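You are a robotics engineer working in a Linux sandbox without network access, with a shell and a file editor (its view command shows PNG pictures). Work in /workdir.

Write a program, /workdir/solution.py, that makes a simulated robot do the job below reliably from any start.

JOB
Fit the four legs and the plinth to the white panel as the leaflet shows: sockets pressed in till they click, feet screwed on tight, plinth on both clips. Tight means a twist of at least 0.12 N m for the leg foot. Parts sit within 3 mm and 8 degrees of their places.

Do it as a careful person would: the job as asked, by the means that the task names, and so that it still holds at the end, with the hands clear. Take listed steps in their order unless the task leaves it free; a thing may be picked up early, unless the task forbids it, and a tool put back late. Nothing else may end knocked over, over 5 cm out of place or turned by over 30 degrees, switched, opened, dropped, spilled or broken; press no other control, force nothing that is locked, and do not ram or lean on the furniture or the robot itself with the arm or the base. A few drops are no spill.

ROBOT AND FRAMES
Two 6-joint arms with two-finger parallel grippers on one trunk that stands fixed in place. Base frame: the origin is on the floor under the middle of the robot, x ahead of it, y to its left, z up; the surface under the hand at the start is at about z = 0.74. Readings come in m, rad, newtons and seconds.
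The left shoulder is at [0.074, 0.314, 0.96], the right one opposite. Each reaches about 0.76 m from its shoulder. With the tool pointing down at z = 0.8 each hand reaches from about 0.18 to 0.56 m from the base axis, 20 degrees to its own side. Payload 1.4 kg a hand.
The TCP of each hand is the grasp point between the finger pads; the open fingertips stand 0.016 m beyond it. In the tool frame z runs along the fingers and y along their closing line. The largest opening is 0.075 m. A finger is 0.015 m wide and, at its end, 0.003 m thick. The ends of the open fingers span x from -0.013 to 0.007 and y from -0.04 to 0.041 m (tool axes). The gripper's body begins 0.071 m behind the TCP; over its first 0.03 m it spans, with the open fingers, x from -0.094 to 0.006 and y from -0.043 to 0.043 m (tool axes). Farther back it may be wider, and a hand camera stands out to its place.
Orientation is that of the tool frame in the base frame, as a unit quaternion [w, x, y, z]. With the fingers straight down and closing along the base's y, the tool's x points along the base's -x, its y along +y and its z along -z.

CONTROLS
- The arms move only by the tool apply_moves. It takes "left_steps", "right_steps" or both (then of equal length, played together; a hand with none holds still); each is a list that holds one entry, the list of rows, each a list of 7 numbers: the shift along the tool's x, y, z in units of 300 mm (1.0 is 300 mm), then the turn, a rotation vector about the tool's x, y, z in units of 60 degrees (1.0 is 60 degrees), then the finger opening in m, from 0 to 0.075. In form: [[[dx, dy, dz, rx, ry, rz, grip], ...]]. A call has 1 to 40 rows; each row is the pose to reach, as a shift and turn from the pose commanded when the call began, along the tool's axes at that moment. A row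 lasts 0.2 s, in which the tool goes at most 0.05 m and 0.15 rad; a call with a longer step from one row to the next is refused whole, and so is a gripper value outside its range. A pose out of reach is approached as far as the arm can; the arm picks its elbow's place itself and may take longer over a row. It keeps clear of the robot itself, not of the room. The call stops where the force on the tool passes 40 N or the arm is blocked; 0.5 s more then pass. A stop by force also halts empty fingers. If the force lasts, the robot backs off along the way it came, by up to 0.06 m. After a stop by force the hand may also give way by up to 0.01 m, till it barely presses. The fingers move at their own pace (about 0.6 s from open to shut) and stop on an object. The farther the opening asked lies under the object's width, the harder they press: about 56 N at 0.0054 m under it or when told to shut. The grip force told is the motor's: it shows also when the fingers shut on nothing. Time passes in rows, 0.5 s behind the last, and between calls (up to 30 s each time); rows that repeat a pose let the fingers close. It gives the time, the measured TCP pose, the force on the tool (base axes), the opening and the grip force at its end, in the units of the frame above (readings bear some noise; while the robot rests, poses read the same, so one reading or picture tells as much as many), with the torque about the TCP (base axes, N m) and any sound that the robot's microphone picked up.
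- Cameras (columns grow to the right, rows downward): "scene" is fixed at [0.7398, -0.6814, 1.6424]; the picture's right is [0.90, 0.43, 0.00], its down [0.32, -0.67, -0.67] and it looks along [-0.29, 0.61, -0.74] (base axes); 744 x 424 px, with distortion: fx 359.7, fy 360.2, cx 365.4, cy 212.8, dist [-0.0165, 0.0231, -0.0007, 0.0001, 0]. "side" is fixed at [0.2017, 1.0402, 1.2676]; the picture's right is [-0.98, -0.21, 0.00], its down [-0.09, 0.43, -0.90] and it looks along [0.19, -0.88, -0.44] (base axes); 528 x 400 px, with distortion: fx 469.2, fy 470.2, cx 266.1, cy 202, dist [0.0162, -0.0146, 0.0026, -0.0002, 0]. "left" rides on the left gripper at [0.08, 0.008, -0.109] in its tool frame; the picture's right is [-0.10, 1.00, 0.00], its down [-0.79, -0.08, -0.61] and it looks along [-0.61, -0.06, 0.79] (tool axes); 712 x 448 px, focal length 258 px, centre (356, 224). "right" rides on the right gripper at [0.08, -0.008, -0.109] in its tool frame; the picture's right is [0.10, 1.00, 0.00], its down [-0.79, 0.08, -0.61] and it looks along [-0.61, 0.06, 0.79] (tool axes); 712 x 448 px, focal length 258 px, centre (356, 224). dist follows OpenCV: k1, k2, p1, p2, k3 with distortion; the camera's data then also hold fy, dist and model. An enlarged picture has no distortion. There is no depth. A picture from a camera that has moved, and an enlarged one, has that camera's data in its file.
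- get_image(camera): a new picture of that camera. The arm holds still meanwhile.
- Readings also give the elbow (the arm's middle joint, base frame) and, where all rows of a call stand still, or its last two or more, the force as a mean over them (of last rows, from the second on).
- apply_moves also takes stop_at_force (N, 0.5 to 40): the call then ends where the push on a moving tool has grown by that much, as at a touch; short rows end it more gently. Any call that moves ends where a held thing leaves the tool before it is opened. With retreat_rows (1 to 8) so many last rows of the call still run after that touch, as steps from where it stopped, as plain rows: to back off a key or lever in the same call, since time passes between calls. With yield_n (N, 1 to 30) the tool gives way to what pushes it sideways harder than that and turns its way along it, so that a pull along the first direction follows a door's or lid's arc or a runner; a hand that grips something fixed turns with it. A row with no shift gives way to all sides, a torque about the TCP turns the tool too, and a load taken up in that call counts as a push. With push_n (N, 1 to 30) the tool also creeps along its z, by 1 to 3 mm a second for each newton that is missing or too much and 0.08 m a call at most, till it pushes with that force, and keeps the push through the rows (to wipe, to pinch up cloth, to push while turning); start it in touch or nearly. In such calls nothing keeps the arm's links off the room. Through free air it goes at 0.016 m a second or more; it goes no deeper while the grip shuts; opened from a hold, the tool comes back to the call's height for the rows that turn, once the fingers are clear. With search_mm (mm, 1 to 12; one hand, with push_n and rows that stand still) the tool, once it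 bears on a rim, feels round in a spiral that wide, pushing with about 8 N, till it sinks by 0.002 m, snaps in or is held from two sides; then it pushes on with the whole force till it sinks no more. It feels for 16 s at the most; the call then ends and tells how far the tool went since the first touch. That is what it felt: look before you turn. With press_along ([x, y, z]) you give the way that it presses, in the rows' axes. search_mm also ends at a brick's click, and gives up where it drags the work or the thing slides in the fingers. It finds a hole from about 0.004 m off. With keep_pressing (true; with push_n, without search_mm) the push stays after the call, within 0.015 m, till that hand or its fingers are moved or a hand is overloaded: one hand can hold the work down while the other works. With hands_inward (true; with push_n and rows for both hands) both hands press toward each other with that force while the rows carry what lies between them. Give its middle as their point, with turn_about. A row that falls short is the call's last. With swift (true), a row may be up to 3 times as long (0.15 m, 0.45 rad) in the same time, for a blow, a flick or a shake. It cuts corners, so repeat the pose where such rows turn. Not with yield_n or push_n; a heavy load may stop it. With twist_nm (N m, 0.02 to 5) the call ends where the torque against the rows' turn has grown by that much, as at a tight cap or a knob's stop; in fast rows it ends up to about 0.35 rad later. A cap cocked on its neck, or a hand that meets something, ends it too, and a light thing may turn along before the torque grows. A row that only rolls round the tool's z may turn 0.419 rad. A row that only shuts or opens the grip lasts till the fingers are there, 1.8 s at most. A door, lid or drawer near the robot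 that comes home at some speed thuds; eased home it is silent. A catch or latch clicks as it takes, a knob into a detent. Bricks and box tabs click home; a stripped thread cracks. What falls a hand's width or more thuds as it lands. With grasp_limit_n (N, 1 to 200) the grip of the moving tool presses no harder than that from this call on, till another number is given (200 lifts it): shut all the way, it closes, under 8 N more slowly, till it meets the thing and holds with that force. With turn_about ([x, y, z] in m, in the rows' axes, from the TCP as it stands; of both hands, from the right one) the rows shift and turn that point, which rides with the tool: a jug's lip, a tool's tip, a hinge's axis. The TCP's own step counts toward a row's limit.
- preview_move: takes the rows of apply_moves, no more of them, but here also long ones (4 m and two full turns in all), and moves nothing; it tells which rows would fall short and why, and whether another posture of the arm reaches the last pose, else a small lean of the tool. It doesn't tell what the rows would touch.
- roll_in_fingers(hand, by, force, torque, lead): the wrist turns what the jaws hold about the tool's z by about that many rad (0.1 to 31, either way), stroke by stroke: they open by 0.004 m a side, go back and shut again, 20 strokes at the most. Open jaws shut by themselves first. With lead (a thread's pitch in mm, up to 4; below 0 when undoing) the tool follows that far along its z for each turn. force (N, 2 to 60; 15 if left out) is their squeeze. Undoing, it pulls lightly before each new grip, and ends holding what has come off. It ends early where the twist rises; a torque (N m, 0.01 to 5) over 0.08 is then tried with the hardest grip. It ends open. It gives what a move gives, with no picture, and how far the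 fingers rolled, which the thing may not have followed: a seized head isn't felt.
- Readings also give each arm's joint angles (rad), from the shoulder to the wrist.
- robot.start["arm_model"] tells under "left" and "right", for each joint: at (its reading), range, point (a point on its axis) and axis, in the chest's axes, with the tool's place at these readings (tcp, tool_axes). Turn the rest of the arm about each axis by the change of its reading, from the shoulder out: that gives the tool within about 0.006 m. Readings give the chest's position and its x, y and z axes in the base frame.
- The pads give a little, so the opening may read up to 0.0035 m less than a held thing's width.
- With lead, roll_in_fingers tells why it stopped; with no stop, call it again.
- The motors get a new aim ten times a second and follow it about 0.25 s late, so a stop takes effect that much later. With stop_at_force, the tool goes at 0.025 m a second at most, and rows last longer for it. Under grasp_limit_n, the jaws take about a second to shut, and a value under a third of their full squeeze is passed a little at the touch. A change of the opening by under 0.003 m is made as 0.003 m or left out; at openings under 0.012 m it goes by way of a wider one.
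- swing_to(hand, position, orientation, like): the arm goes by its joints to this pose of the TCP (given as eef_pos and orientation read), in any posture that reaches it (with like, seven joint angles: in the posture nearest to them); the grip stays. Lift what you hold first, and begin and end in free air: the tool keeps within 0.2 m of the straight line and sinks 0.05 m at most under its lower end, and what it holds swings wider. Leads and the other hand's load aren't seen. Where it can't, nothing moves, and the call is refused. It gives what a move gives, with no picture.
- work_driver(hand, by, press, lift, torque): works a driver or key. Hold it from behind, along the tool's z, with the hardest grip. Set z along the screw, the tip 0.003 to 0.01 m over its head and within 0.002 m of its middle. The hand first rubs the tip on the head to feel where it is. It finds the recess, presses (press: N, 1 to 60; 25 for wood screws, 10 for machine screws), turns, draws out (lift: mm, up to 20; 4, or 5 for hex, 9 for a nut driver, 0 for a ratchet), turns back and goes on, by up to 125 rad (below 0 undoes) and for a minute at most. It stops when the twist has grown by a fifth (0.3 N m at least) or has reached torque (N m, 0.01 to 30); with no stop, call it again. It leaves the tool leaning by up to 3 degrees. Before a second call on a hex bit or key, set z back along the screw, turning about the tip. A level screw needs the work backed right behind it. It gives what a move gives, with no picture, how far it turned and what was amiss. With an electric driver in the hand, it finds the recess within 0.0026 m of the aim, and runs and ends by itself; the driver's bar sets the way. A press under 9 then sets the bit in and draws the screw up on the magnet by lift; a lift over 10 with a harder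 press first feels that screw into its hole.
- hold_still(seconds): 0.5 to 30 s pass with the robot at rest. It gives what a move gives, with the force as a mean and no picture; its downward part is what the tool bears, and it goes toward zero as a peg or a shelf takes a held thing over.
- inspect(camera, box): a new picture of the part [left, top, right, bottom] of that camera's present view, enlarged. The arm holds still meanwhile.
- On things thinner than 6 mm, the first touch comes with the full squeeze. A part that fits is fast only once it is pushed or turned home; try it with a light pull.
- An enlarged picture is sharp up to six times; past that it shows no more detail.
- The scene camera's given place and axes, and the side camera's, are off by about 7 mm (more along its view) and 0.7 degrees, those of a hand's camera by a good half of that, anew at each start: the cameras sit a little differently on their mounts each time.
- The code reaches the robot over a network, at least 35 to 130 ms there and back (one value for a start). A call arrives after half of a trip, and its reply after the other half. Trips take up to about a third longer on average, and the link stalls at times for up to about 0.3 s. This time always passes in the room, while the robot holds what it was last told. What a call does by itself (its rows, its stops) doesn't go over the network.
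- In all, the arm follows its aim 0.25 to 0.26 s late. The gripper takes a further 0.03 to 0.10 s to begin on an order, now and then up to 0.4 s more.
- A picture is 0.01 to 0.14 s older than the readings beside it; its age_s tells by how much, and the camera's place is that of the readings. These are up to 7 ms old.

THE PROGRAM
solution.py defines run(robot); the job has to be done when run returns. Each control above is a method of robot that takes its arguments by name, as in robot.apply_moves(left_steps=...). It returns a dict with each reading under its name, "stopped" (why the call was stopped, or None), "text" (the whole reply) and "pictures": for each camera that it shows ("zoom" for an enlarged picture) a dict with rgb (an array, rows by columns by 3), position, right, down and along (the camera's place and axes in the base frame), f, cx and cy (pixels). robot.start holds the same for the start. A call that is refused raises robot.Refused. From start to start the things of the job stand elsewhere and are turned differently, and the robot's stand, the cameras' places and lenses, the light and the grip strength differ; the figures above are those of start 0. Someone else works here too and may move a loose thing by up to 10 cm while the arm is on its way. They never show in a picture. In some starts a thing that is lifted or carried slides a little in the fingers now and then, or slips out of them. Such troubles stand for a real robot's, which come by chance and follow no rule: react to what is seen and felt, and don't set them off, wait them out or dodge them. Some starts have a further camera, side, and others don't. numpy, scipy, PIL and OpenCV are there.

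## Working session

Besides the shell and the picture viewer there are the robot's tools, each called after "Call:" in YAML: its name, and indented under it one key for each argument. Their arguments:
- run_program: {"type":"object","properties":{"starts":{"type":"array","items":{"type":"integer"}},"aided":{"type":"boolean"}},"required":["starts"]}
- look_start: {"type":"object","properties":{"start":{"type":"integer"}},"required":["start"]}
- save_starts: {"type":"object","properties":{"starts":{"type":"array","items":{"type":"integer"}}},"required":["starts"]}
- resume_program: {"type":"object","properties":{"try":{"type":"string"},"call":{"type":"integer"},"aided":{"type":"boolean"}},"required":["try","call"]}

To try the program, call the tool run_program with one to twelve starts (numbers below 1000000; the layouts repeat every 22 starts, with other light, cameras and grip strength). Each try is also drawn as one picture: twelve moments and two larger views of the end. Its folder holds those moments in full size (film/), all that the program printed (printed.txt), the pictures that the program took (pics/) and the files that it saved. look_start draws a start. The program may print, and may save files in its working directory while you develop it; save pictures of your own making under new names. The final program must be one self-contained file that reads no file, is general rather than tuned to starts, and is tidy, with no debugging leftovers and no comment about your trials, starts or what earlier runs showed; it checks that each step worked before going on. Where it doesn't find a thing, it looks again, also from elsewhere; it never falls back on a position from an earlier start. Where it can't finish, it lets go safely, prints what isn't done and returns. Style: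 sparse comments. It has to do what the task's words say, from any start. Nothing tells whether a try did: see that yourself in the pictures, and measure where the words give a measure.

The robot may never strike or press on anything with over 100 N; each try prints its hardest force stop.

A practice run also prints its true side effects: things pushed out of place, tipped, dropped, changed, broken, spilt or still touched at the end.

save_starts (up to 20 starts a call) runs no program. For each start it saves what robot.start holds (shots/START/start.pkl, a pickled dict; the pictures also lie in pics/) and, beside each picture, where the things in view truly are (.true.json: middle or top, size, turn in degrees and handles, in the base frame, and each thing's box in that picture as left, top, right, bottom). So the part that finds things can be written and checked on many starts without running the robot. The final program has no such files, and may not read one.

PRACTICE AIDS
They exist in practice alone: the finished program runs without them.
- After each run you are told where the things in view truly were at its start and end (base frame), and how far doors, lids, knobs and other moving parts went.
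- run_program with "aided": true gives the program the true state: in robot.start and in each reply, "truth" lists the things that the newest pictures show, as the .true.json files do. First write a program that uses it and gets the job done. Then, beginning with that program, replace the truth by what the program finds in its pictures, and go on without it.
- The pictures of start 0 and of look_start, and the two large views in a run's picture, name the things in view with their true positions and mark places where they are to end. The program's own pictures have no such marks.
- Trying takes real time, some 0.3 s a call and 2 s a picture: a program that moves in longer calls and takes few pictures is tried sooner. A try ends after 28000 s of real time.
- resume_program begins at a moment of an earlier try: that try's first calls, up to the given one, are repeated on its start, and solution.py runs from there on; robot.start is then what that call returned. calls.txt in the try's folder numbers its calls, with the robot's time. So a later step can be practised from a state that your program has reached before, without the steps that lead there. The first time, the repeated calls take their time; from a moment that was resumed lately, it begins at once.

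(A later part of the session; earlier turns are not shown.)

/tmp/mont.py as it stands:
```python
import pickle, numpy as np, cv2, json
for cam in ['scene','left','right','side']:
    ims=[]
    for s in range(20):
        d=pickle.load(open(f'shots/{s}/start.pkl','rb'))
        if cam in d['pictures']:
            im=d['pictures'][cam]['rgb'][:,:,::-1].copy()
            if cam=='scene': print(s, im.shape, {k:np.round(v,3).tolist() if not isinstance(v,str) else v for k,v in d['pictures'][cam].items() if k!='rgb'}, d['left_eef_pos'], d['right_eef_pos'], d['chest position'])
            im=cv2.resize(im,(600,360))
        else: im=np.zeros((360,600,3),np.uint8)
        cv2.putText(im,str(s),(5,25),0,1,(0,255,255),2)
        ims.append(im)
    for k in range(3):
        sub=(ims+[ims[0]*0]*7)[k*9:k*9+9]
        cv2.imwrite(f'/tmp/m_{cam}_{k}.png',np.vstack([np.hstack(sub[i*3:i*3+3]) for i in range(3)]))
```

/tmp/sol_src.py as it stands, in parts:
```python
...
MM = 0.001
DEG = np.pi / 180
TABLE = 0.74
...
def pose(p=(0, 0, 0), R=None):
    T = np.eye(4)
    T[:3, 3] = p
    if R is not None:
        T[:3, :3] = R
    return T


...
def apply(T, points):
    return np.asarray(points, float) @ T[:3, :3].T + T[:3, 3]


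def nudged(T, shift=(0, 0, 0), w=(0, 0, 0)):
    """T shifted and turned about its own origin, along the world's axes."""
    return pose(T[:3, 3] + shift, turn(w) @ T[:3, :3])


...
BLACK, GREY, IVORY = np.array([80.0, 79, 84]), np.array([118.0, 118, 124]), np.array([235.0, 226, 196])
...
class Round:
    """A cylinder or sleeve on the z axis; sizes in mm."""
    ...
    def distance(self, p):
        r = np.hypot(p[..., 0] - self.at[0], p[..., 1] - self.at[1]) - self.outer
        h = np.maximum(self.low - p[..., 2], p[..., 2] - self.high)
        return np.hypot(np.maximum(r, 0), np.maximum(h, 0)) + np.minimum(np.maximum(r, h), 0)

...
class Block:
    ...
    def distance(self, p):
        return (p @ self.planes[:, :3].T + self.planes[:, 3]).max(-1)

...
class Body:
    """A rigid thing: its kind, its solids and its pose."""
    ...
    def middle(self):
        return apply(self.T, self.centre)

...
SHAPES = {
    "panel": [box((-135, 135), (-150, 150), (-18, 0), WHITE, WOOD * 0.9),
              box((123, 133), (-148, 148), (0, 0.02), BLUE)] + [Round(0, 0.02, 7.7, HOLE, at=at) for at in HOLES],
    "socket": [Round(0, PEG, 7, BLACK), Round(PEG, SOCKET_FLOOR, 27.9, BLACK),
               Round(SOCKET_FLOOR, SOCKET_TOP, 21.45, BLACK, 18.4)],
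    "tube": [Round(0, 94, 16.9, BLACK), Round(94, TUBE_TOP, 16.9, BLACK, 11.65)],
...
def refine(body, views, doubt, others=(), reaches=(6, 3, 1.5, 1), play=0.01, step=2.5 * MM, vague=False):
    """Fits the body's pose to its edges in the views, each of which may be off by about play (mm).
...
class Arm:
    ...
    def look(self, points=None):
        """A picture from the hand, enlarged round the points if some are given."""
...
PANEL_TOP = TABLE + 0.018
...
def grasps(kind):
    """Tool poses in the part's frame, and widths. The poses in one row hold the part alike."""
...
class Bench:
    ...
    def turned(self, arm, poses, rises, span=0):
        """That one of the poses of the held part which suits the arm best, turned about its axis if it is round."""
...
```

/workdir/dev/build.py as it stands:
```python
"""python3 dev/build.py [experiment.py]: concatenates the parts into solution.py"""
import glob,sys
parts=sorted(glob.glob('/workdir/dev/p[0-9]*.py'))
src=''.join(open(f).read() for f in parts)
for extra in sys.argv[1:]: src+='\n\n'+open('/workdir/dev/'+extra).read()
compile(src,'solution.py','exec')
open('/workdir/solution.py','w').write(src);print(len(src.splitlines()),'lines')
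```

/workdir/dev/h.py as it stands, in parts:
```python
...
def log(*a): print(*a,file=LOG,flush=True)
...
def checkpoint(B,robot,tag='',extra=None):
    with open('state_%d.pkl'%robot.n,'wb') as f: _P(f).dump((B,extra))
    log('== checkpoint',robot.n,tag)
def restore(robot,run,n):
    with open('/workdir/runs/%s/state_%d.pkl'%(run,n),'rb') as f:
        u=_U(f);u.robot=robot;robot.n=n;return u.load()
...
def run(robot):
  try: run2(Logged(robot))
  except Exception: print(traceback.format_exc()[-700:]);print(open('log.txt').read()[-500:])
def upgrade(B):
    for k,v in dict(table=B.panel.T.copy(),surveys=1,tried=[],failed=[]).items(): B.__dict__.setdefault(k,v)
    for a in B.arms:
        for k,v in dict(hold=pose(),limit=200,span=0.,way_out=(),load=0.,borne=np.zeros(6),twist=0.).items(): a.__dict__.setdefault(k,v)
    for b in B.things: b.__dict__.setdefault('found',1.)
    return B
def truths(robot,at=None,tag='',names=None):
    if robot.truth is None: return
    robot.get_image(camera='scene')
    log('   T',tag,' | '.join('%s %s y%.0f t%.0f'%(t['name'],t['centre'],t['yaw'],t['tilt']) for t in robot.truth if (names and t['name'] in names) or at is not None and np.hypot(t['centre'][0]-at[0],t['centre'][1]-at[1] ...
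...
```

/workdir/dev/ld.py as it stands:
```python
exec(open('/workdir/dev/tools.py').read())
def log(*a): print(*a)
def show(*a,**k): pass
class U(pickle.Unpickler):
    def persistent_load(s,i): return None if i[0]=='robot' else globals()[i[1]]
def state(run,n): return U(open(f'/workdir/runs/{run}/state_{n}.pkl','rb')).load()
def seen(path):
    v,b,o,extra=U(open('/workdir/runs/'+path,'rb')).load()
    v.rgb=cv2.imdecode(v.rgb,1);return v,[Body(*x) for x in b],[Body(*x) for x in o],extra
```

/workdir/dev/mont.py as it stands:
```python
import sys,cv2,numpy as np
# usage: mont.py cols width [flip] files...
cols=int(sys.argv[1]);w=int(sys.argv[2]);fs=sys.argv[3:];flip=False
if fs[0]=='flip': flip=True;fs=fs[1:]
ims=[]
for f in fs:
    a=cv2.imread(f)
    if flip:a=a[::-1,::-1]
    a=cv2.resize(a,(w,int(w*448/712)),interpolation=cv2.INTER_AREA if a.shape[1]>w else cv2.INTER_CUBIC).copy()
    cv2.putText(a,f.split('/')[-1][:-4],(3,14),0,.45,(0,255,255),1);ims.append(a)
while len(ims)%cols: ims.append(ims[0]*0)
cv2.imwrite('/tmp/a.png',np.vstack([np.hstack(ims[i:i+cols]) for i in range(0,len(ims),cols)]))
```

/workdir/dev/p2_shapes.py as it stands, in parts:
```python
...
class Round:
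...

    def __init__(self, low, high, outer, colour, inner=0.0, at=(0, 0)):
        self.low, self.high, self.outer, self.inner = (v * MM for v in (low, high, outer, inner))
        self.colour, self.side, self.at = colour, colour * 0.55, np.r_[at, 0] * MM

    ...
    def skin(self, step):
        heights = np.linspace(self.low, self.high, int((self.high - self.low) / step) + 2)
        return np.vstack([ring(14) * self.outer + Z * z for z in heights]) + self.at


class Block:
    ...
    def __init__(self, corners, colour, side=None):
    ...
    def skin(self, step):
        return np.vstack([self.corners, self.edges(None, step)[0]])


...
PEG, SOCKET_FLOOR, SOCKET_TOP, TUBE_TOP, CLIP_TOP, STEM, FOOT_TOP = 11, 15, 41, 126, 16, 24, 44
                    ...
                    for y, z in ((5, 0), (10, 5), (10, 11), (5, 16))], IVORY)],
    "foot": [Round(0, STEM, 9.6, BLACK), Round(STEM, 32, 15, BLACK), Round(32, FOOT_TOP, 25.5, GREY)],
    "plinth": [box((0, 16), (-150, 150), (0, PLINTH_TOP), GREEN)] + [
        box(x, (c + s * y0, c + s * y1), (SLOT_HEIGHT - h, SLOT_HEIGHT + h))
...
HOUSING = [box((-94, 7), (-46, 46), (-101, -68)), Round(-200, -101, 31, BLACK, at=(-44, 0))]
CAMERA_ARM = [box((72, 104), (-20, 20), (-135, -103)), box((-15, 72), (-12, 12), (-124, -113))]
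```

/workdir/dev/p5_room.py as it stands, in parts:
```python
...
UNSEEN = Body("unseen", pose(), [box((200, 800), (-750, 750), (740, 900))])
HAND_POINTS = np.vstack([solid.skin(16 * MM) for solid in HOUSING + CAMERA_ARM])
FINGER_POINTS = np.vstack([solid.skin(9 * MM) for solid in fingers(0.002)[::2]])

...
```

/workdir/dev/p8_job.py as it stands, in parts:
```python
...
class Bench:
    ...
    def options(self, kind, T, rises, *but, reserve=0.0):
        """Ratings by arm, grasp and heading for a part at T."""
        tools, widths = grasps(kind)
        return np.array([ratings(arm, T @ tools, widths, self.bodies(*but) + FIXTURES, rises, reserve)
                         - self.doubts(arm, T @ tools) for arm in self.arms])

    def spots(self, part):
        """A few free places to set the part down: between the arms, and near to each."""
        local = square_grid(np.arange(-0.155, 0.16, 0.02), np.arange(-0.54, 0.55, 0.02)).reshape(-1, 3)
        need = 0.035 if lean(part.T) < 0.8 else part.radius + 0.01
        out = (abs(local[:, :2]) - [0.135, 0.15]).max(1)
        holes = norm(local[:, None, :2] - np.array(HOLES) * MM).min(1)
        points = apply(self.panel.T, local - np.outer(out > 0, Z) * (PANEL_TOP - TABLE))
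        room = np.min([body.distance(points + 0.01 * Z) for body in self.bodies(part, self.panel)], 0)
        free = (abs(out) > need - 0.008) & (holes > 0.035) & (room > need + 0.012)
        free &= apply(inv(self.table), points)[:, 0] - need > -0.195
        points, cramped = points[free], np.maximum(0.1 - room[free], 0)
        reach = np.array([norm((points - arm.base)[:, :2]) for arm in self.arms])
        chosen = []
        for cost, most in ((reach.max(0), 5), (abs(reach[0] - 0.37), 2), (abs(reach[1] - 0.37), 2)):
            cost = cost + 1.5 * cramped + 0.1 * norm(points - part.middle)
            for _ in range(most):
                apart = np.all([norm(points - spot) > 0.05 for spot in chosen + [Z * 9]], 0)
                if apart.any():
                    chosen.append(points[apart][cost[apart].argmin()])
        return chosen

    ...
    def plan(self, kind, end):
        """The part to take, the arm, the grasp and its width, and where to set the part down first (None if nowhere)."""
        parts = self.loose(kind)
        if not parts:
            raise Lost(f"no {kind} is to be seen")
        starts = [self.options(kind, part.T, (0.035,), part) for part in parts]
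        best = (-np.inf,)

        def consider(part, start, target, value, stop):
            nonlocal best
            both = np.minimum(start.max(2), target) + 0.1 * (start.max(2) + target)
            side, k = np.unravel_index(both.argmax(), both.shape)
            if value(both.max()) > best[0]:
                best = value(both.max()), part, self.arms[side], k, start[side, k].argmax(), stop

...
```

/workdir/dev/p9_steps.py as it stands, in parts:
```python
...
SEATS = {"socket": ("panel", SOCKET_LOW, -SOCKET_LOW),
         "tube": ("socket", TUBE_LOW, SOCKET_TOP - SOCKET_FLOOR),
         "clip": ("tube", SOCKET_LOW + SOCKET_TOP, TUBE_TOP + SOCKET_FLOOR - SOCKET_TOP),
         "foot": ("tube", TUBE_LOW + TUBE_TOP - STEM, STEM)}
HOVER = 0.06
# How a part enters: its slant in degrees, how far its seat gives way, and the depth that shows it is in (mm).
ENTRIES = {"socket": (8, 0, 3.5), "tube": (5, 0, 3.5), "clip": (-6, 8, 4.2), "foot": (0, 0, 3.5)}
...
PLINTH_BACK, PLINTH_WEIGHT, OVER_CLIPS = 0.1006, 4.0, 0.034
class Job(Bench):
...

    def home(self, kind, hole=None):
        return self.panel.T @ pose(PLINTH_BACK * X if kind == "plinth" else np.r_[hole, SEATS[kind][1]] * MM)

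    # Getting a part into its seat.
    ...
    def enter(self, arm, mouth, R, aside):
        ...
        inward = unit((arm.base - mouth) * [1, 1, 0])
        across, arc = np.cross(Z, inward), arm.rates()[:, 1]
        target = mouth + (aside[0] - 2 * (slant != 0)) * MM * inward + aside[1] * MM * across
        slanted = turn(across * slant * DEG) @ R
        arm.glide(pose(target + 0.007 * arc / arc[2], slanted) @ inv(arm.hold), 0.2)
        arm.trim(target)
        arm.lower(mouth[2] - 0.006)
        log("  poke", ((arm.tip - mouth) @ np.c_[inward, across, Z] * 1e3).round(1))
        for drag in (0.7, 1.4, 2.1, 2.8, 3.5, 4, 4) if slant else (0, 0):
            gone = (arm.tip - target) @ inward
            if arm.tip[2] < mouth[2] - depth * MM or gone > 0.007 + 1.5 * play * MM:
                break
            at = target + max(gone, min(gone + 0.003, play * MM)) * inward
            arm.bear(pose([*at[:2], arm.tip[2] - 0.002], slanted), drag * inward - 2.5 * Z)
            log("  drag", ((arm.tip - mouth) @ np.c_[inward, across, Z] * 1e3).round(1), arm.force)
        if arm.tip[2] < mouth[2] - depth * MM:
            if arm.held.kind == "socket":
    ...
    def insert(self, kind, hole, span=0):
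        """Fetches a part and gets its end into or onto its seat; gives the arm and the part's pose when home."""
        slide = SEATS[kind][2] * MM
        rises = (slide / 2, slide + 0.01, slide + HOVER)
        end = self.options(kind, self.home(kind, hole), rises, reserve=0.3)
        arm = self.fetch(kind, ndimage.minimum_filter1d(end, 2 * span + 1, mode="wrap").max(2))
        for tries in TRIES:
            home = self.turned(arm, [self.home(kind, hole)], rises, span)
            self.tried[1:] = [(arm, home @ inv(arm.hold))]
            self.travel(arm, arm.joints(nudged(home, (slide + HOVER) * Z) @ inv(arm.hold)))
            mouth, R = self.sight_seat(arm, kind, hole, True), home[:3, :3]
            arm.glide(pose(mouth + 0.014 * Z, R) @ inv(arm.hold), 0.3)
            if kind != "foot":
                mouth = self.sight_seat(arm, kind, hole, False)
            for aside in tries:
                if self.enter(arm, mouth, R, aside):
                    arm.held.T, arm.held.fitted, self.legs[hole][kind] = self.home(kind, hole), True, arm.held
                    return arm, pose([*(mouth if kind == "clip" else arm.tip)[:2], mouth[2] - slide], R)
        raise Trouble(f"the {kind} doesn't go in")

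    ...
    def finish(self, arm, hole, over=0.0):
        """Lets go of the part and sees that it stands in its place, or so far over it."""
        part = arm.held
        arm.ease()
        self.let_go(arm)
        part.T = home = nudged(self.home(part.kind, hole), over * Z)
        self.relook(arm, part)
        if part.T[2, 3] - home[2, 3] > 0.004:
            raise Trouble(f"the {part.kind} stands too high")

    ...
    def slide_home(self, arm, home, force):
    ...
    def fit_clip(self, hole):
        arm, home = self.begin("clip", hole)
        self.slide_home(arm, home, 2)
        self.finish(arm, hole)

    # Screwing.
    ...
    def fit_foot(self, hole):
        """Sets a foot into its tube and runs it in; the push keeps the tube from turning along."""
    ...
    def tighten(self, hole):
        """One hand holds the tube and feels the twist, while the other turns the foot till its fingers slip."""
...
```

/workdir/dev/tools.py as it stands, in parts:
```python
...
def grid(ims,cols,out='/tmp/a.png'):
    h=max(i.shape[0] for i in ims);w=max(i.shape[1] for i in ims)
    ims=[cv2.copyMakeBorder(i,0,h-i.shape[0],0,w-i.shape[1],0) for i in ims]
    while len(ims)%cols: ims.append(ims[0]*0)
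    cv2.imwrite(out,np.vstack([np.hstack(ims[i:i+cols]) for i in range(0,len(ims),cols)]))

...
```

```bash
cd /workdir/dev; python3 - <<'E'
import re
s=open('p8_job.py').read()
s=s.replace('''        starts = [self.options(kind, part.T, (0.035,), part) for part in parts]
''','''        starts = [self.options(kind, self.grounded(part), (0.035,), part) for part in parts]
''')
s=s.replace('''    def spots(self, part):
''','''    def grounded(self, part):
        """The part's pose, raised if it was measured to reach into the table or the panel."""
        floor = PANEL_TOP if self.panel.distance(np.r_[part.middle[:2], PANEL_TOP - 0.009]) < 0 else TABLE
        return nudged(part.T, np.clip(floor - apply(part.T, part.points)[:, 2].min(), 0, 0.006) * Z)

    def spots(self, part):
''')
open('p8_job.py','w').write(s)
s=open('p9_steps.py').read()
s=s.replace("(0.7, 1.4, 2.1, 2.8, 3.5, 4, 4) if slant","(0.7, 1.4, 2.1, 2.8, 3.5, 4, 4, 4.5, 5) if slant")
s=s.replace('''        self.slide_home(arm, home, 2)
''','''        self.slide_home(arm, home, 2)
        truths(arm.robot, home[:3, 3]); arm.robot.get_image(camera="side"); arm.look()  # DEBUG
''')
open('p9_steps.py','w').write(s)
E
cat > e9.py <<'E'
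def run2(robot):
    B=upgrade(restore(robot,'036_start3',429)[0])
    B.things=[b for b in B.things if not (b.kind=='tube' and not b.fitted)]
    for hole in [(65,100)]:
        log('##### clip',hole);B.fit_clip(hole);truths(robot,B.home('clip',hole)[:3,3]);checkpoint(B,robot,'clip')
    for hole in [(65,-100),(65,100),(-95,-100),(-95,100)]:
        log('##### foot',hole);B.fit_foot(hole);truths(robot,B.home('clip',hole)[:3,3]);checkpoint(B,robot,'foot')
    for hole in [(65,-100),(65,100),(-95,-100),(-95,100)]:
        log('##### tighten',hole);B.tighten(hole);truths(robot,B.home('clip',hole)[:3,3]);checkpoint(B,robot,'tight')
E
cd ..; python3 dev/build.py h.py e9.py; ls runs | tail -3; ls runs/036_start3 | head -30
```

```text
1897 lines
034_start3
035_start3
036_start3
calls.txt
film
film.png
log.txt
pics
printed.txt
solution.py
state_429.pkl
v001_relook.jpg
v001_relook.pkl
v002_hold.jpg
v002_hold.pkl
v003_hold.jpg
v003_hold.pkl
v004_relook.jpg
v004_relook.pkl
v005_relook.jpg
v005_relook.pkl
v006_hold.jpg
v006_hold.pkl
v007_hold.jpg
v007_hold.pkl
v008_seat.jpg
v008_seat.pkl
v009_seat.jpg
v009_seat.pkl
v010_relook.jpg
v010_relook.pkl
```

Call:
resume_program:
  try: "036_start3"
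  call: 429
  aided: true

```text
start 3: the program ran to its end; ended at 670 s after 59 calls; force stops 0; side effects: none; picture: runs/037_start3/film.png
truly, at the start (base frame, m): leg tube middle [0.367, 0.498, 0.803], turned 76.0 degrees; leg tube middle [0.538, 0.553, 0.803], turned -91.0 degrees; leg tube middle [0.558, 0.332, 0.803], turned 159.0 degrees; leg tube middle [0.435, 0.505, 0.803], turned -42.0 degrees; plinth clip middle [0.622, 0.422, 0.748], turned 1.0 degrees; plinth clip middle [0.537, 0.405, 0.748], turned -128.0 degrees; plinth board middle [0.495, -0.309, 0.82], turned 175.0 degrees; leg socket middle [0.293, 0.571, 0.76], turned 16.0 degrees; leg socket middle [0.299, 0.324, 0.761], turned 38.0 degrees; leg socket middle [0.444, 0.414, 0.767], turned -90.0 degrees; leg socket middle [0.3, 0.408, 0.761], turned 172.0 degrees; leg foot middle [0.338, -0.126, 0.762], turned -115.0 degrees; leg foot middle [0.547, -0.414, 0.762], turned -106.0 degrees; leg foot middle [0.337, -0.213, 0.762], turned -71.0 degrees; leg foot middle [0.636, -0.115, 0.762], turned -154.0 degrees; end unit floor middle [0.46, 0.1, 0.749], turned -90.0 degrees
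truly, at the end (base frame, m): leg tube middle [0.525, 0.199, 0.825], turned 35.0 degrees; leg tube middle [0.366, 0.199, 0.825], turned -142.0 degrees; leg tube middle [0.364, 0.0, 0.825], turned 119.0 degrees; leg tube middle [0.525, -0.001, 0.825], turned -102.0 degrees; plinth clip middle [0.532, 0.199, 0.796], turned -90.0 degrees; plinth clip middle [0.531, 0.0, 0.796], turned -88.0 degrees; plinth board middle [0.495, -0.309, 0.82], turned 175.0 degrees; leg socket middle [0.525, -0.001, 0.768], turned -65.0 degrees; leg socket middle [0.365, 0.0, 0.768], turned -63.0 degrees; leg socket middle [0.525, 0.199, 0.768], turned -119.0 degrees; leg socket middle [0.365, 0.2, 0.767], turned 151.0 degrees; leg foot middle [0.524, 0.0, 0.898], turned -108.0 degrees; leg foot middle [0.547, -0.414, 0.762], turned -106.0 degrees; leg foot middle [0.337, -0.213, 0.762], turned -71.0 degrees; leg foot middle [0.636, -0.115, 0.762], turned -154.0 degrees; end unit floor middle [0.46, 0.099, 0.749], turned -90.0 degrees
Traceback (most recent call last):
  File "solution.py", line 1872, in run
    try: run2(Logged(robot))
         ~~~~^^^^^^^^^^^^^^^
  File "solution.py", line 1895, in run2
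    log('##### foot',hole);B.fit_foot(hole);truths(robot,B.home('clip',hole)[:3,3]);checkpoint(B,robot,'foot')
                           ~~~~~~~~~~^^^^^^
  File "solution.py", line 1757, in fit_foot
    self.finish(arm, hole, THREAD)
    ~~~~~~~~~~~^^^^^^^^^^^^^^^^^^^
  File "solution.py", line 1687, in finish
    self.relook(arm, part)
    ~~~~~~~~~~~^^^^^^^^^^^
  File "solution.py", line 1400, in relook
    raise Lost(f"the {part.kind} is not where it was")
<run_path>.Lost: the foot is not where it was

.5 -38.6]
hold 0.67 107 [ -2.7  -0.2   1.6  15.  -12.5 -30. ]
hold 0.55 87 [ -0.4  -0.2   0.8   1.   -8.9 -10.1]
hold 0.61 95 [ -1.6  -0.4   2.9   0.3 -50.8   0.8]
seat tube 0.74 101 [ 1.5  0.1 -0.2 10.9 37.2  0.4]
trim [ 0.2054 -1.6224] 3.6279324485450903
trim [ 1.3881 -1.582 ] 1.088149087694834
trim [0.4709 0.0102] 0.9992513754941701
  poke [ 1.   0.3 -7. ]
  sink [  2.6   2.1 -11.4] [10.6 -6.2  2.9]
  rests [ 0.6  0.8 12.2] [-9.7  4.1 -2.5]
relook foot 0.37 55 [ 1.   0.3 -1.2  0.4  0.6  0. ]
```

```bash
cd /workdir/runs/037_start3; cut -c1-200 log.txt; ls *.jpg pics | tr '\n' ' '
```

```text
##### clip (65, 100)
plan clip value 2.38 left [0.6254 0.4246 0.7454] lean 0 tilt 35 None
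relook clip 0.99 135 [-2.5  0.9  3.5 -1.5 -7.8 -0. ]
grasp miss [ 2.2  1.3  1.3  5.3 -8.5 -1.9] width 0.0407 0.042
hold 0.66 129 [  1.7   0.6  -0.6 -16.3  11.3 -11.4]
hold 0.58 115 [  2.2  -0.2  -1.9 -13.3   7.  -46.8]
hold 0.47 92 [ 0.1  0.1 -0.1 -3.6  0.2  2.6]
hold 0.46 97 [ -0.6  -0.1   1.3 -12.9 -30.7  -9.2]
seat tube 0.73 126 [ 1.5 -0.2 -0.8 -2.7 -3.6 -0. ]
seat tube 0.78 100 [-0.4  0.  -0.3 -3.3 -6.2  0. ]
trim [ 0.7803 -1.182 ] 5.395663707066123
trim [-3.4253 -0.2965] 7.3105763106486865
trim [0.4106 0.4897] 6.264556682452516
trim [ 0.3508 -0.4441] 5.768858211152472
trim [0.7778 0.286 ] 5.659145704508539
  poke [-2.2 -0.9 -2.6]
  drag [ 2.1 -1.2 -2.5] [7.6 0.5 4.3]
  drag [ 4.5 -2.4 -3.3] [ 7.3 -1.   8.2]
  drag [ 8.7 -1.1 -8.9] [-2.7  0.2  2.1]
  sink [  5.1  -0.6 -19.3] [ 8.1 -1.6 -0.3]
  slid [ 2.  -0.1  9.4] [ 2.2 -0.1  5. ]
  press [ 1.8 -0.8  8.5] [ 4.8 -0.2  6.4]
  press [ 1.3 -0.8  7.8] [-0.8  0.4  9.5]
  press [ 0.8 -1.   7.3] [-1.7 -0.9 10.6]
   T  leg tube [0.526, 0.199, 0.825] y38 t0 | plinth clip [0.533, 0.199, 0.805] y-90 t1 | leg socket [0.525, 0.199, 0.768] y-119 t0
relook clip 0.66 63 [ 2.  -2.5 -0.7 -0.7  3.  -8.3]
   T  leg tube [0.525, 0.199, 0.825] y35 t0 | plinth clip [0.532, 0.199, 0.796] y-90 t0 | leg socket [0.525, 0.199, 0.768] y-119 t0
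== checkpoint 466 clip
##### foot (65, -100)
plan foot value 3.06 left [ 0.3385 -0.124   0.7624] lean 2 tilt 40 None
relook foot 0.46 69 [  2.7  -0.6   0.2   7.6 -28.3  -0.9]
grasp miss [-0.3  2.1 -0.6  6.1  1.5  0.1] width 0.0503 0.051000000000000004
hold 0.57 92 [ -1.1  -0.5  -0.4   5.1  -4.5 -38.6]
hold 0.67 107 [ -2.7  -0.2   1.6  15.  -12.5 -30. ]
hold 0.55 87 [ -0.4  -0.2   0.8   1.   -8.9 -10.1]
hold 0.61 95 [ -1.6  -0.4   2.9   0.3 -50.8   0.8]
seat tube 0.74 101 [ 1.5  0.1 -0.2 10.9 37.2  0.4]
trim [ 0.2054 -1.6224] 3.6279324485450903
trim [ 1.3881 -1.582 ] 1.088149087694834
trim [0.4709 0.0102] 0.9992513754941701
  poke [ 1.   0.3 -7. ]
  sink [  2.6   2.1 -11.4] [10.6 -6.2  2.9]
  rests [ 0.6  0.8 12.2] [-9.7  4.1 -2.5]
relook foot 0.37 55 [ 1.   0.3 -1.2  0.4  0.6  0. ]
v001_relook.jpg v002_hold.jpg v003_hold.jpg v004_seat.jpg v005_seat.jpg v006_relook.jpg v007_relook.jpg v008_hold.jpg v009_hold.jpg v010_seat.jpg v011_relook.jpg  pics: 480_scene.json 480_scene.png 483_zoom.json 483_zoom.png 488_zoom.json 488_zoom.png 491_zoom.json 491_zoom.png 493_zoom.json 493_zoom.png 510_scene.json 510_scene.png 511_side.json 511_side.png 512_left.json 512_left.png 517_zoom.json 517_zoom.png 518_scene.json 518_scene.png 520_zoom.json 520_zoom.png 525_zoom.json 525_zoom.png 527_zoom.json 527_zoom.png 540_zoom.json 540_zoom.png 
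```

```bash
cd /workdir/runs/037_start3; python3 ../../dev/mont.py 3 620 pics/511_side.png pics/512_left.png v006_relook.jpg v007_relook.jpg v010_seat.jpg v011_relook.jpg
```

```text
(no output)
```

View /tmp/a.png

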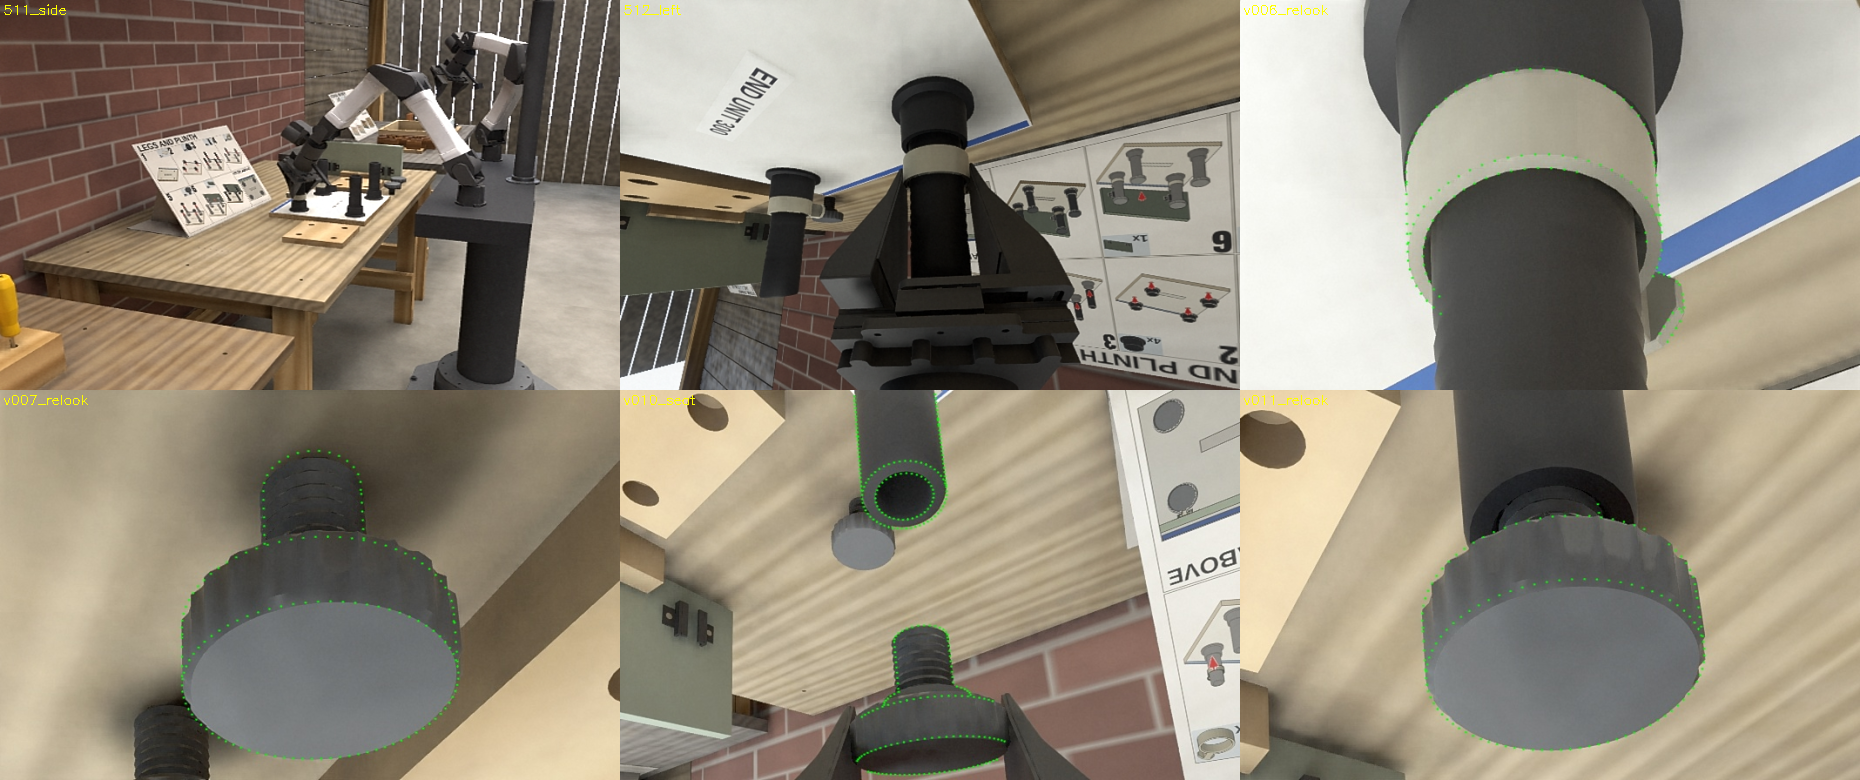

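```bash
cd /workdir/dev; cat > x29.py <<'E'
exec(open('ld.py').read())
V=[seen('037_start3/'+n) for n in ('v007_relook.pkl','v011_relook.pkl','v008_hold.pkl','v009_hold.pkl')]
def score(rt,zk,rk,zl,rc=15,zc=24):
    sol=[Round(0, zc, 9.6, BLACK), Round(zc, zl, rc, BLACK), Round(zl, zk, rk, GREY*0.6), Round(zk,44,rt,GREY)]
    sol[2].side=sol[3].side
    out=[]
    for v,b,o,e in V:
        f=Body('foot',b[0].T,sol)
        found,count,_=refine(f,[v],[4,4,2,4,4,5],o,(3,1.5,1,0.6))
        out.append((round(found,2),count))
    return out
for rt,zk,rk,zl in [(25.4,43.9,25.5,32),(24.3,43,25.4,32),(24,43,25.4,32),(24,42,25.4,32),(23.5,42,25.4,32),(24,43,25,32),(24,42,25,32),(24,42,25,33),(24,42,25,31),(24.5,42,25,32),(24,41,25,32),(24,42,24.6,32),(23.5,42,25,32)]:
    print(rt,zk,rk,zl,score(rt,zk,rk,zl))
v=V[1][0];im=np.clip(255*(v.rgb[:,:,::-1]/255.)**(1/1.6),0,255).astype('uint8')
v=V[3][0];im2=np.clip(255*(v.rgb[:,:,::-1]/255.)**(1/2.0),0,255).astype('uint8')
grid([im,im2],2)
E
python3 x29.py
```

```text
25.4 43.9 25.5 32 [(np.float64(0.49), 108), (np.float64(0.62), 89), (np.float64(0.62), 61), (np.float64(0.71), 90)]
24.3 43 25.4 32 [(np.float64(0.75), 109), (np.float64(0.82), 99), (np.float64(0.64), 50), (np.float64(0.48), 63)]
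24 43 25.4 32 [(np.float64(0.74), 115), (np.float64(0.88), 108), (np.float64(0.66), 53), (np.float64(0.51), 65)]
24 42 25.4 32 [(np.float64(0.71), 101), (np.float64(0.87), 96), (np.float64(0.64), 50), (np.float64(0.51), 63)]
23.5 42 25.4 32 [(np.float64(0.66), 92), (np.float64(0.77), 91), (np.float64(0.59), 49), (np.float64(0.49), 61)]
24 43 25 32 [(np.float64(0.68), 99), (np.float64(0.76), 89), (np.float64(0.67), 54), (np.float64(0.52), 65)]
24 42 25 32 [(np.float64(0.68), 95), (np.float64(0.76), 81), (np.float64(0.66), 52), (np.float64(0.53), 65)]
24 42 25 33 [(np.float64(0.59), 89), (np.float64(0.77), 78), (np.float64(0.64), 51), (np.float64(0.47), 57)]
24 42 25 31 [(np.float64(0.64), 90), (np.float64(0.61), 73), (np.float64(0.66), 55), (np.float64(0.59), 72)]
24.5 42 25 32 [(np.float64(0.58), 81), (np.float64(0.65), 70), (np.float64(0.67), 55), (np.float64(0.49), 63)]
24 41 25 32 [(np.float64(0.6), 85), (np.float64(0.77), 80), (np.float64(0.66), 52), (np.float64(0.51), 63)]
24 42 24.6 32 [(np.float64(0.6), 83), (np.float64(0.59), 67), (np.float64(0.67), 52), (np.float64(0.48), 59)]
23.5 42 25 32 [(np.float64(0.78), 107), (np.float64(0.86), 99), (np.float64(0.63), 50), (np.float64(0.52), 63)]
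```

View /tmp/a.png

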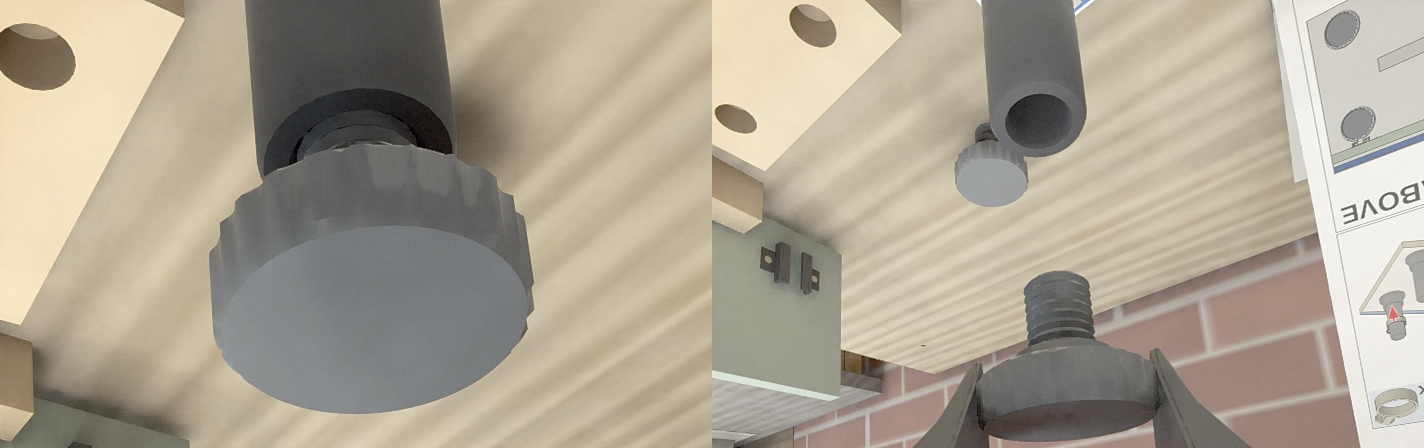

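```bash
cd /workdir/dev; cat > x29.py <<'E'
exec(open('ld.py').read())
V=[seen('037_start3/'+n) for n in ('v007_relook.pkl','v011_relook.pkl','v008_hold.pkl','v009_hold.pkl')]
def score(rt,zk,rk,zl,rc=15,zc=24,rs=9.6):
    sol=[Round(0, zc, rs, BLACK), Round(zc, zl, rc, BLACK), Round(zl, zk, rk, GREY), Round(zk,44,rt,GREY)]
    out=[]
    for k,(v,b,o,e) in enumerate(V):
        f=Body('foot',b[0].T,sol)
        found,count,_=refine(f,[v],[4,4,2,4,4,5],o,(3,1.5,1,0.6),step=(1.5 if k>1 else 2.5)*MM,vague=k>1)
        out.append((float(round(found,2)),count))
    return out
for a in [(24,43,25.4,32),(24,43.2,25.4,32),(24,43.2,25.4,32,15,28),(24,43.2,25.4,32,13,26),(24,43.2,25.4,32,12,24),(24,43.2,25.4,32,14,27),(24,43.2,25.4,32,16,29),(24,43.2,25.4,32,14,27,9.3),(24,43.2,25.4,32,14,27,9.9),(24,43.5,25.4,32,14,27),(24,43.5,25.4,31.5,14,27)]:
    print(a,score(*a))
E
python3 x29.py
```

```text
(24, 43, 25.4, 32) [(0.65, 111), (0.65, 101), (0.55, 109), (0.54, 106)]
(24, 43.2, 25.4, 32) [(0.61, 106), (0.63, 97), (0.55, 109), (0.51, 101)]
(24, 43.2, 25.4, 32, 15, 28) [(0.61, 106), (0.63, 97), (0.53, 97), (0.48, 88)]
(24, 43.2, 25.4, 32, 13, 26) [(0.61, 106), (0.63, 97), (0.52, 95), (0.49, 91)]
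(24, 43.2, 25.4, 32, 12, 24) [(0.61, 106), (0.63, 97), (0.54, 101), (0.47, 87)]
(24, 43.2, 25.4, 32, 14, 27) [(0.61, 106), (0.63, 97), (0.55, 101), (0.45, 83)]
(24, 43.2, 25.4, 32, 16, 29) [(0.61, 106), (0.63, 97), (0.53, 96), (0.46, 85)]
(24, 43.2, 25.4, 32, 14, 27, 9.3) [(0.58, 105), (0.64, 98), (0.48, 88), (0.43, 78)]
(24, 43.2, 25.4, 32, 14, 27, 9.9) [(0.65, 112), (0.62, 96), (0.55, 103), (0.51, 96)]
(24, 43.5, 25.4, 32, 14, 27) [(0.6, 96), (0.62, 86), (0.57, 110), (0.54, 107)]
(24, 43.5, 25.4, 31.5, 14, 27) [(0.61, 96), (0.51, 78), (0.54, 104), (0.52, 102)]
```

```bash
cd /workdir/dev; python3 - <<'E'
s=open('p2_shapes.py').read()
s=s.replace('''    def __init__(self, low, high, outer, colour, inner=0.0, at=(0, 0)):
''','''    def __init__(self, low, high, outer, colour, inner=0.0, at=(0, 0), shade=0.55):
''').replace("colour, colour * 0.55, np.r_[at, 0] * MM","colour, colour * shade, np.r_[at, 0] * MM")
s=s.replace('''    "foot": [Round(0, STEM, 9.6, BLACK), Round(STEM, 32, 15, BLACK), Round(32, FOOT_TOP, 25.5, GREY)],
''','''    "foot": [Round(0, STEM, 9.8, BLACK), Round(STEM, 32, 15, BLACK), Round(32, 43, 25.4, GREY * 0.58, shade=0.95),
             Round(43, FOOT_TOP, 24, GREY)],
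''')
open('p2_shapes.py','w').write(s)
s=open('p5_room.py').read()
s=s.replace('''HAND_POINTS = np.vstack([solid.skin(16 * MM) for solid in HOUSING + CAMERA_ARM])
''','''PALM = [(x * MM, y * MM, -68 * MM) for x in range(-77, 0, 17) for y in range(-30, 31, 20)]
HAND_POINTS = np.vstack([solid.skin(16 * MM) for solid in HOUSING + CAMERA_ARM] + [PALM])
''')
open('p5_room.py','w').write(s)
s=open('p9_steps.py').read()
s=s.replace('''        truths(arm.robot, home[:3, 3]); arm.robot.get_image(camera="side"); arm.look()  # DEBUG
''','')
s=s.replace('''HOVER = 0.06
''','''# The palm meets the tube's top before a clip is quite down, so the clip is let go a little higher.
HOVER, CLIP_DROP = 0.06, 0.017
''')
s=s.replace('''        slide = SEATS[kind][2] * MM
        rises = (slide / 2, slide + 0.01, slide + HOVER)
        end = self.options(kind, self.home(kind, hole), rises, reserve=0.3)
''','''        short = CLIP_DROP * (kind == "clip")
        slide = SEATS[kind][2] * MM - short
        rises = (slide / 2, slide + 0.01, slide + HOVER)
        end = self.options(kind, self.home(kind, hole, short), rises, reserve=0.3)
''')
s=s.replace("home = self.turned(arm, [self.home(kind, hole)], rises, span)","home = self.turned(arm, [self.home(kind, hole, short)], rises, span)")
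s=s.replace('''    def home(self, kind, hole=None):
        return self.panel.T @ pose(PLINTH_BACK * X if kind == "plinth" else np.r_[hole, SEATS[kind][1]] * MM)
''','''    def home(self, kind, hole=None, over=0.0):
        place = PLINTH_BACK * X if kind == "plinth" else np.r_[hole, SEATS[kind][1]] * MM
        return self.panel.T @ pose(place + over * Z)
''')
s=s.replace("part.T = home = nudged(self.home(part.kind, hole), over * Z)","part.T = home = self.home(part.kind, hole, over)")
open('p9_steps.py','w').write(s)
E
cat > x28.py <<'E'
exec(open('ld.py').read())
B,_=state('036_start3',429)
B.__class__=Job
for b in B.things:
    if b.kind=='foot': b.__init__('foot',b.T)
kind='clip';hole=(65,100)
tools,w=grasps(kind)
for short in (0.008,.012,.017,.022,.03):
  slide = SEATS[kind][2] * MM-short
  rises = (slide / 2, slide + 0.01, slide + HOVER)
  end = B.options(kind, B.home(kind, hole,short), rises, reserve=0.3).max(2)
  print(short,' '.join('%.0f/%.0f:%.1f'%(np.arccos(-tools[k,0,2,2])/DEG,np.arctan2(-tools[k,0,0,1],tools[k,0,1,1])/DEG,end[0,k]) for k in range(len(tools)) if np.isfinite(end[0,k])))
E
python3 x28.py
```

```text
0.008 25/-120:0.9 35/-60:1.6 35/-45:1.7 35/-30:1.8 35/-15:1.6 35/15:1.3 35/30:1.7 35/45:1.6 42/-60:1.6 42/-45:1.7 42/-30:1.8 42/-15:1.4 42/15:1.2 42/30:1.6 42/45:1.5 42/60:0.6 50/-60:1.9 50/-45:2.1 50/-30:2.3 50/-15:1.3 50/15:1.0 50/30:2.1 50/45:1.9 50/60:1.2
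0.012 25/-120:0.9 20/-60:1.0 20/-45:1.4 20/-30:1.8 20/-15:1.9 20/-0:1.9 20/15:1.6 20/30:1.2 35/-60:1.9 35/-45:2.0 35/-30:2.2 35/-15:1.6 35/15:1.3 35/30:2.0 35/45:1.9 42/-60:2.0 42/-45:2.1 42/-30:2.3 42/-15:1.4 42/15:1.2 42/30:2.1 42/45:2.0 42/60:1.1 50/-60:2.0 50/-45:2.2 50/-30:2.3 50/-15:1.3 50/15:1.0 50/30:2.1 50/45:2.0 50/60:1.3
0.017 25/-120:1.1 20/-60:1.2 20/-45:1.7 20/-30:2.1 20/-15:2.2 20/-0:1.9 20/15:1.9 20/30:1.5 35/-60:2.2 35/-45:2.3 35/-30:2.5 35/-15:1.6 35/15:1.3 35/30:2.3 35/45:2.2 42/-60:2.2 42/-45:2.4 42/-30:2.5 42/-15:1.4 42/15:1.2 42/30:2.3 42/45:2.2 42/60:1.3 50/-60:2.0 50/-45:2.2 50/-30:2.3 50/-15:1.3 50/15:1.0 50/30:2.1 50/45:2.0 50/60:1.3
0.022 25/-120:1.5 20/-60:1.8 20/-45:2.3 20/-30:2.7 20/-15:2.8 20/-0:2.1 20/15:2.5 20/30:2.1 35/-60:2.4 35/-45:2.5 35/-30:2.7 35/-15:1.6 35/15:1.3 35/30:2.5 35/45:2.4 42/-60:2.2 42/-45:2.4 42/-30:2.5 42/-15:1.4 42/15:1.2 42/30:2.3 42/45:2.2 42/60:1.3 50/-60:2.0 50/-45:2.2 50/-30:2.3 50/-15:1.3 50/15:1.0 50/30:2.1 50/45:2.0 50/60:1.3
0.03 25/-120:1.6 20/-60:2.1 20/-45:2.6 20/-30:3.0 20/-15:3.1 20/-0:3.0 20/15:2.8 20/30:2.4 35/-60:2.4 35/-45:2.5 35/-30:2.7 35/-15:1.6 35/15:1.3 35/30:2.5 35/45:2.4 42/-60:2.2 42/-45:2.4 42/-30:2.5 42/-15:1.4 42/15:1.2 42/30:2.3 42/45:2.2 42/60:1.3 50/-60:2.0 50/-45:2.2 50/-30:2.3 50/-15:1.3 50/15:1.0 50/30:2.1 50/45:2.0 50/60:1.3
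```

```bash
cd /workdir/dev; sed -i 's/HOVER, CLIP_DROP = 0.06, 0.017/HOVER, CLIP_DROP = 0.06, 0.02/' p9_steps.py
python3 - <<'E'
s=open('h.py').read()
s=s.replace("    for b in B.things: b.__dict__.setdefault('found',1.)\n","    for b in B.things:\n        b.__dict__.setdefault('found',1.)\n        if b.kind in SHAPES: b.solids=SHAPES[b.kind]\n")
s=s.replace("print(traceback.format_exc()[-700:]);print(open('log.txt').read()[-500:])","print(traceback.format_exc()[-300:]);log(traceback.format_exc())")
open('h.py','w').write(s)
E
cat > e9.py <<'E'
def run2(robot):
    B=upgrade(restore(robot,'037_start3',466)[0])
    for hole in [(65,-100),(65,100),(-95,-100),(-95,100)]:
        log('##### foot',hole);B.fit_foot(hole);truths(robot,B.home('clip',hole)[:3,3]);checkpoint(B,robot,'foot')
    for hole in [(65,-100),(65,100),(-95,-100),(-95,100)]:
        log('##### tighten',hole);B.tighten(hole);truths(robot,B.home('clip',hole)[:3,3]);checkpoint(B,robot,'tight')
E
cd ..; python3 dev/build.py h.py e9.py
```

```text
1900 lines
```

Call:
resume_program:
  try: "037_start3"
  call: 466
  aided: true

```text
start 3: the program ran to its end; ended at 793 s after 129 calls; force stops 0; side effects: lg foot0 is still touched; picture: runs/038_start3/film.png
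truly, at the start (base frame, m): leg tube middle [0.367, 0.498, 0.803], turned 76.0 degrees; leg tube middle [0.538, 0.553, 0.803], turned -91.0 degrees; leg tube middle [0.558, 0.332, 0.803], turned 159.0 degrees; leg tube middle [0.435, 0.505, 0.803], turned -42.0 degrees; plinth clip middle [0.622, 0.422, 0.748], turned 1.0 degrees; plinth clip middle [0.537, 0.405, 0.748], turned -128.0 degrees; plinth board middle [0.495, -0.309, 0.82], turned 175.0 degrees; leg socket middle [0.293, 0.571, 0.76], turned 16.0 degrees; leg socket middle [0.299, 0.324, 0.761], turned 38.0 degrees; leg socket middle [0.444, 0.414, 0.767], turned -90.0 degrees; leg socket middle [0.3, 0.408, 0.761], turned 172.0 degrees; leg foot middle [0.338, -0.126, 0.762], turned -115.0 degrees; leg foot middle [0.547, -0.414, 0.762], turned -106.0 degrees; leg foot middle [0.337, -0.213, 0.762], turned -71.0 degrees; leg foot middle [0.636, -0.115, 0.762], turned -154.0 degrees; end unit floor middle [0.46, 0.1, 0.749], turned -90.0 degrees
truly, at the end (base frame, m): leg tube middle [0.525, 0.199, 0.825], turned 35.0 degrees; leg tube middle [0.366, 0.199, 0.825], turned -142.0 degrees; leg tube middle [0.365, 0.0, 0.825], turned 119.0 degrees; leg tube middle [0.525, -0.001, 0.825], turned -96.0 degrees; plinth clip middle [0.532, 0.199, 0.796], turned -90.0 degrees; plinth clip middle [0.532, -0.001, 0.796], turned -88.0 degrees; plinth board middle [0.495, -0.309, 0.82], turned 175.0 degrees; leg socket middle [0.525, -0.001, 0.768], turned -65.0 degrees; leg socket middle [0.365, 0.0, 0.768], turned -63.0 degrees; leg socket middle [0.525, 0.199, 0.768], turned -119.0 degrees; leg socket middle [0.365, 0.2, 0.767], turned 151.0 degrees; leg foot middle [0.537, -0.005, 0.914], turned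 -87.0 degrees; leg foot middle [0.547, -0.414, 0.762], turned -106.0 degrees; leg foot middle [0.337, -0.213, 0.762], turned -71.0 degrees; leg foot middle [0.636, -0.115, 0.762], turned -154.0 degrees; end unit floor middle [0.46, 0.099, 0.749], turned -90.0 degrees
               ~~~~~~~~~~^^^^^^
  File "solution.py", line 1757, in fit_foot
    arm, home = self.insert("foot", hole, 2)
                ~~~~~~~~~~~^^^^^^^^^^^^^^^^^
  File "solution.py", line 1668, in insert
    raise Trouble(f"the {kind} doesn't go in")
<run_path>.Trouble: the foot doesn't go in
```

```bash
cd /workdir/runs/038_start3; grep -v '^trim\|^hold' log.txt | cut -c1-200 | head -150
```

```text
##### foot (65, -100)
plan foot value 3.06 left [ 0.3385 -0.124   0.7624] lean 2 tilt 40 None
relook foot 0.82 125 [  0.9   0.9   2.6 -23.  -22.6  -0.3]
grasp miss [0.6 2.  0.4 0.8 2.1 1.9] width 0.0503 0.051000000000000004
seat tube 0.71 94 [ 1.4 -0.  -0.3 13.  40.5  0.5]
  poke [-1.6  0.2  0.8]
  drag [-6.  -0.1  0.3] [ 1.5 -0.4  5.3]
  drag [-5.8 -0.3  0.4] [-6.5  4.1  1.5]
  poke [-2.4  1.2  1.3]
  drag [-5.3  0.8  0.6] [ 3.9 -3.   7.1]
  drag [-5.7  0.9  0.3] [-3.   2.4  3.7]
  poke [-1.3 -1.3  1.3]
  drag [-5.4 -2.6  0.4] [ 5.7 -2.8  6.9]
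  drag [-5.  -4.1 -0.1] [-7.4  3.8  2.3]
seat tube 0.81 107 [ 0.6 -0.9  0.5  8.4 13.6  0. ]
  poke [-3.5  1.   0.3]
  drag [-6.7  0.4  0.2] [ 5.9 -5.4  7.5]
  drag [-6.7  0.1 -0.3] [-3.8  2.6  4.2]
  poke [-1.5  0.1  0.4]
  drag [-3.8  1.  -0.1] [ 4.7 -3.1  4.8]
  drag [-3.9  0.5 -0.3] [-1.9  0.6  4.1]
  poke [-4.  -0.4  0.3]
  drag [-7.3 -0.1 -0.4] [-3.2  2.   2.9]
  drag [-6.9 -0.3 -0.7] [ 1.  -1.3  5.1]
seat tube 0.82 110 [-0.3 -0.   0.3  5.6 -2.6 -0.3]
  poke [-2.3  2.5  0.4]
  drag [-5.2  2.6 -0.2] [ 7.9 -5.4  7.7]
  drag [-5.5  2.9 -0.6] [-1.6  1.1  5.1]
  poke [-3.1 -2.7  0.3]
  drag [-5.8 -3.7 -0.1] [ 8.3 -4.7  7.3]
  drag [-6.1 -3.6 -0.6] [-3.9  1.6  4.8]
  poke [-0.7  1.8  0.4]
  drag [-2.1  2.5 -0.4] [ 6.7 -3.8  7.6]
  drag [-2.5  1.4 -0.5] [ 1.5 -0.8  5.1]
  poke [ 1.5 -1.2  0. ]
  drag [-2.9 -3.8 -0.4] [ 5.8 -3.3  6.5]
  drag [-3.  -3.7 -0.6] [ 1.  -1.3  5.4]
  poke [-5.9  1.8  0.1]
  drag [-10.    1.1  -0.4] [ 5.8 -4.4  6.4]
  drag [-9.6  2.7 -0.3] [-5.9  4.6  1.4]
  poke [-6.5 -1.6  0. ]
  drag [-8.7 -1.1 -0.5] [ 4.4 -1.8  6.4]
  drag [-8.4 -2.7 -0.8] [-3.4  1.8  3.7]
Traceback (most recent call last):
  File "solution.py", line 1876, in run
    try: run2(Logged(robot))
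         ~~~~^^^^^^^^^^^^^^^
  File "solution.py", line 1898, in run2
    log('##### foot',hole);B.fit_foot(hole);truths(robot,B.home('clip',hole)[:3,3]);checkpoint(B,robot,'foot')
                           ~~~~~~~~~~^^^^^^
  File "solution.py", line 1757, in fit_foot
    arm, home = self.insert("foot", hole, 2)
                ~~~~~~~~~~~^^^^^^^^^^^^^^^^^
  File "solution.py", line 1668, in insert
    raise Trouble(f"the {kind} doesn't go in")
<run_path>.Trouble: the foot doesn't go in
```

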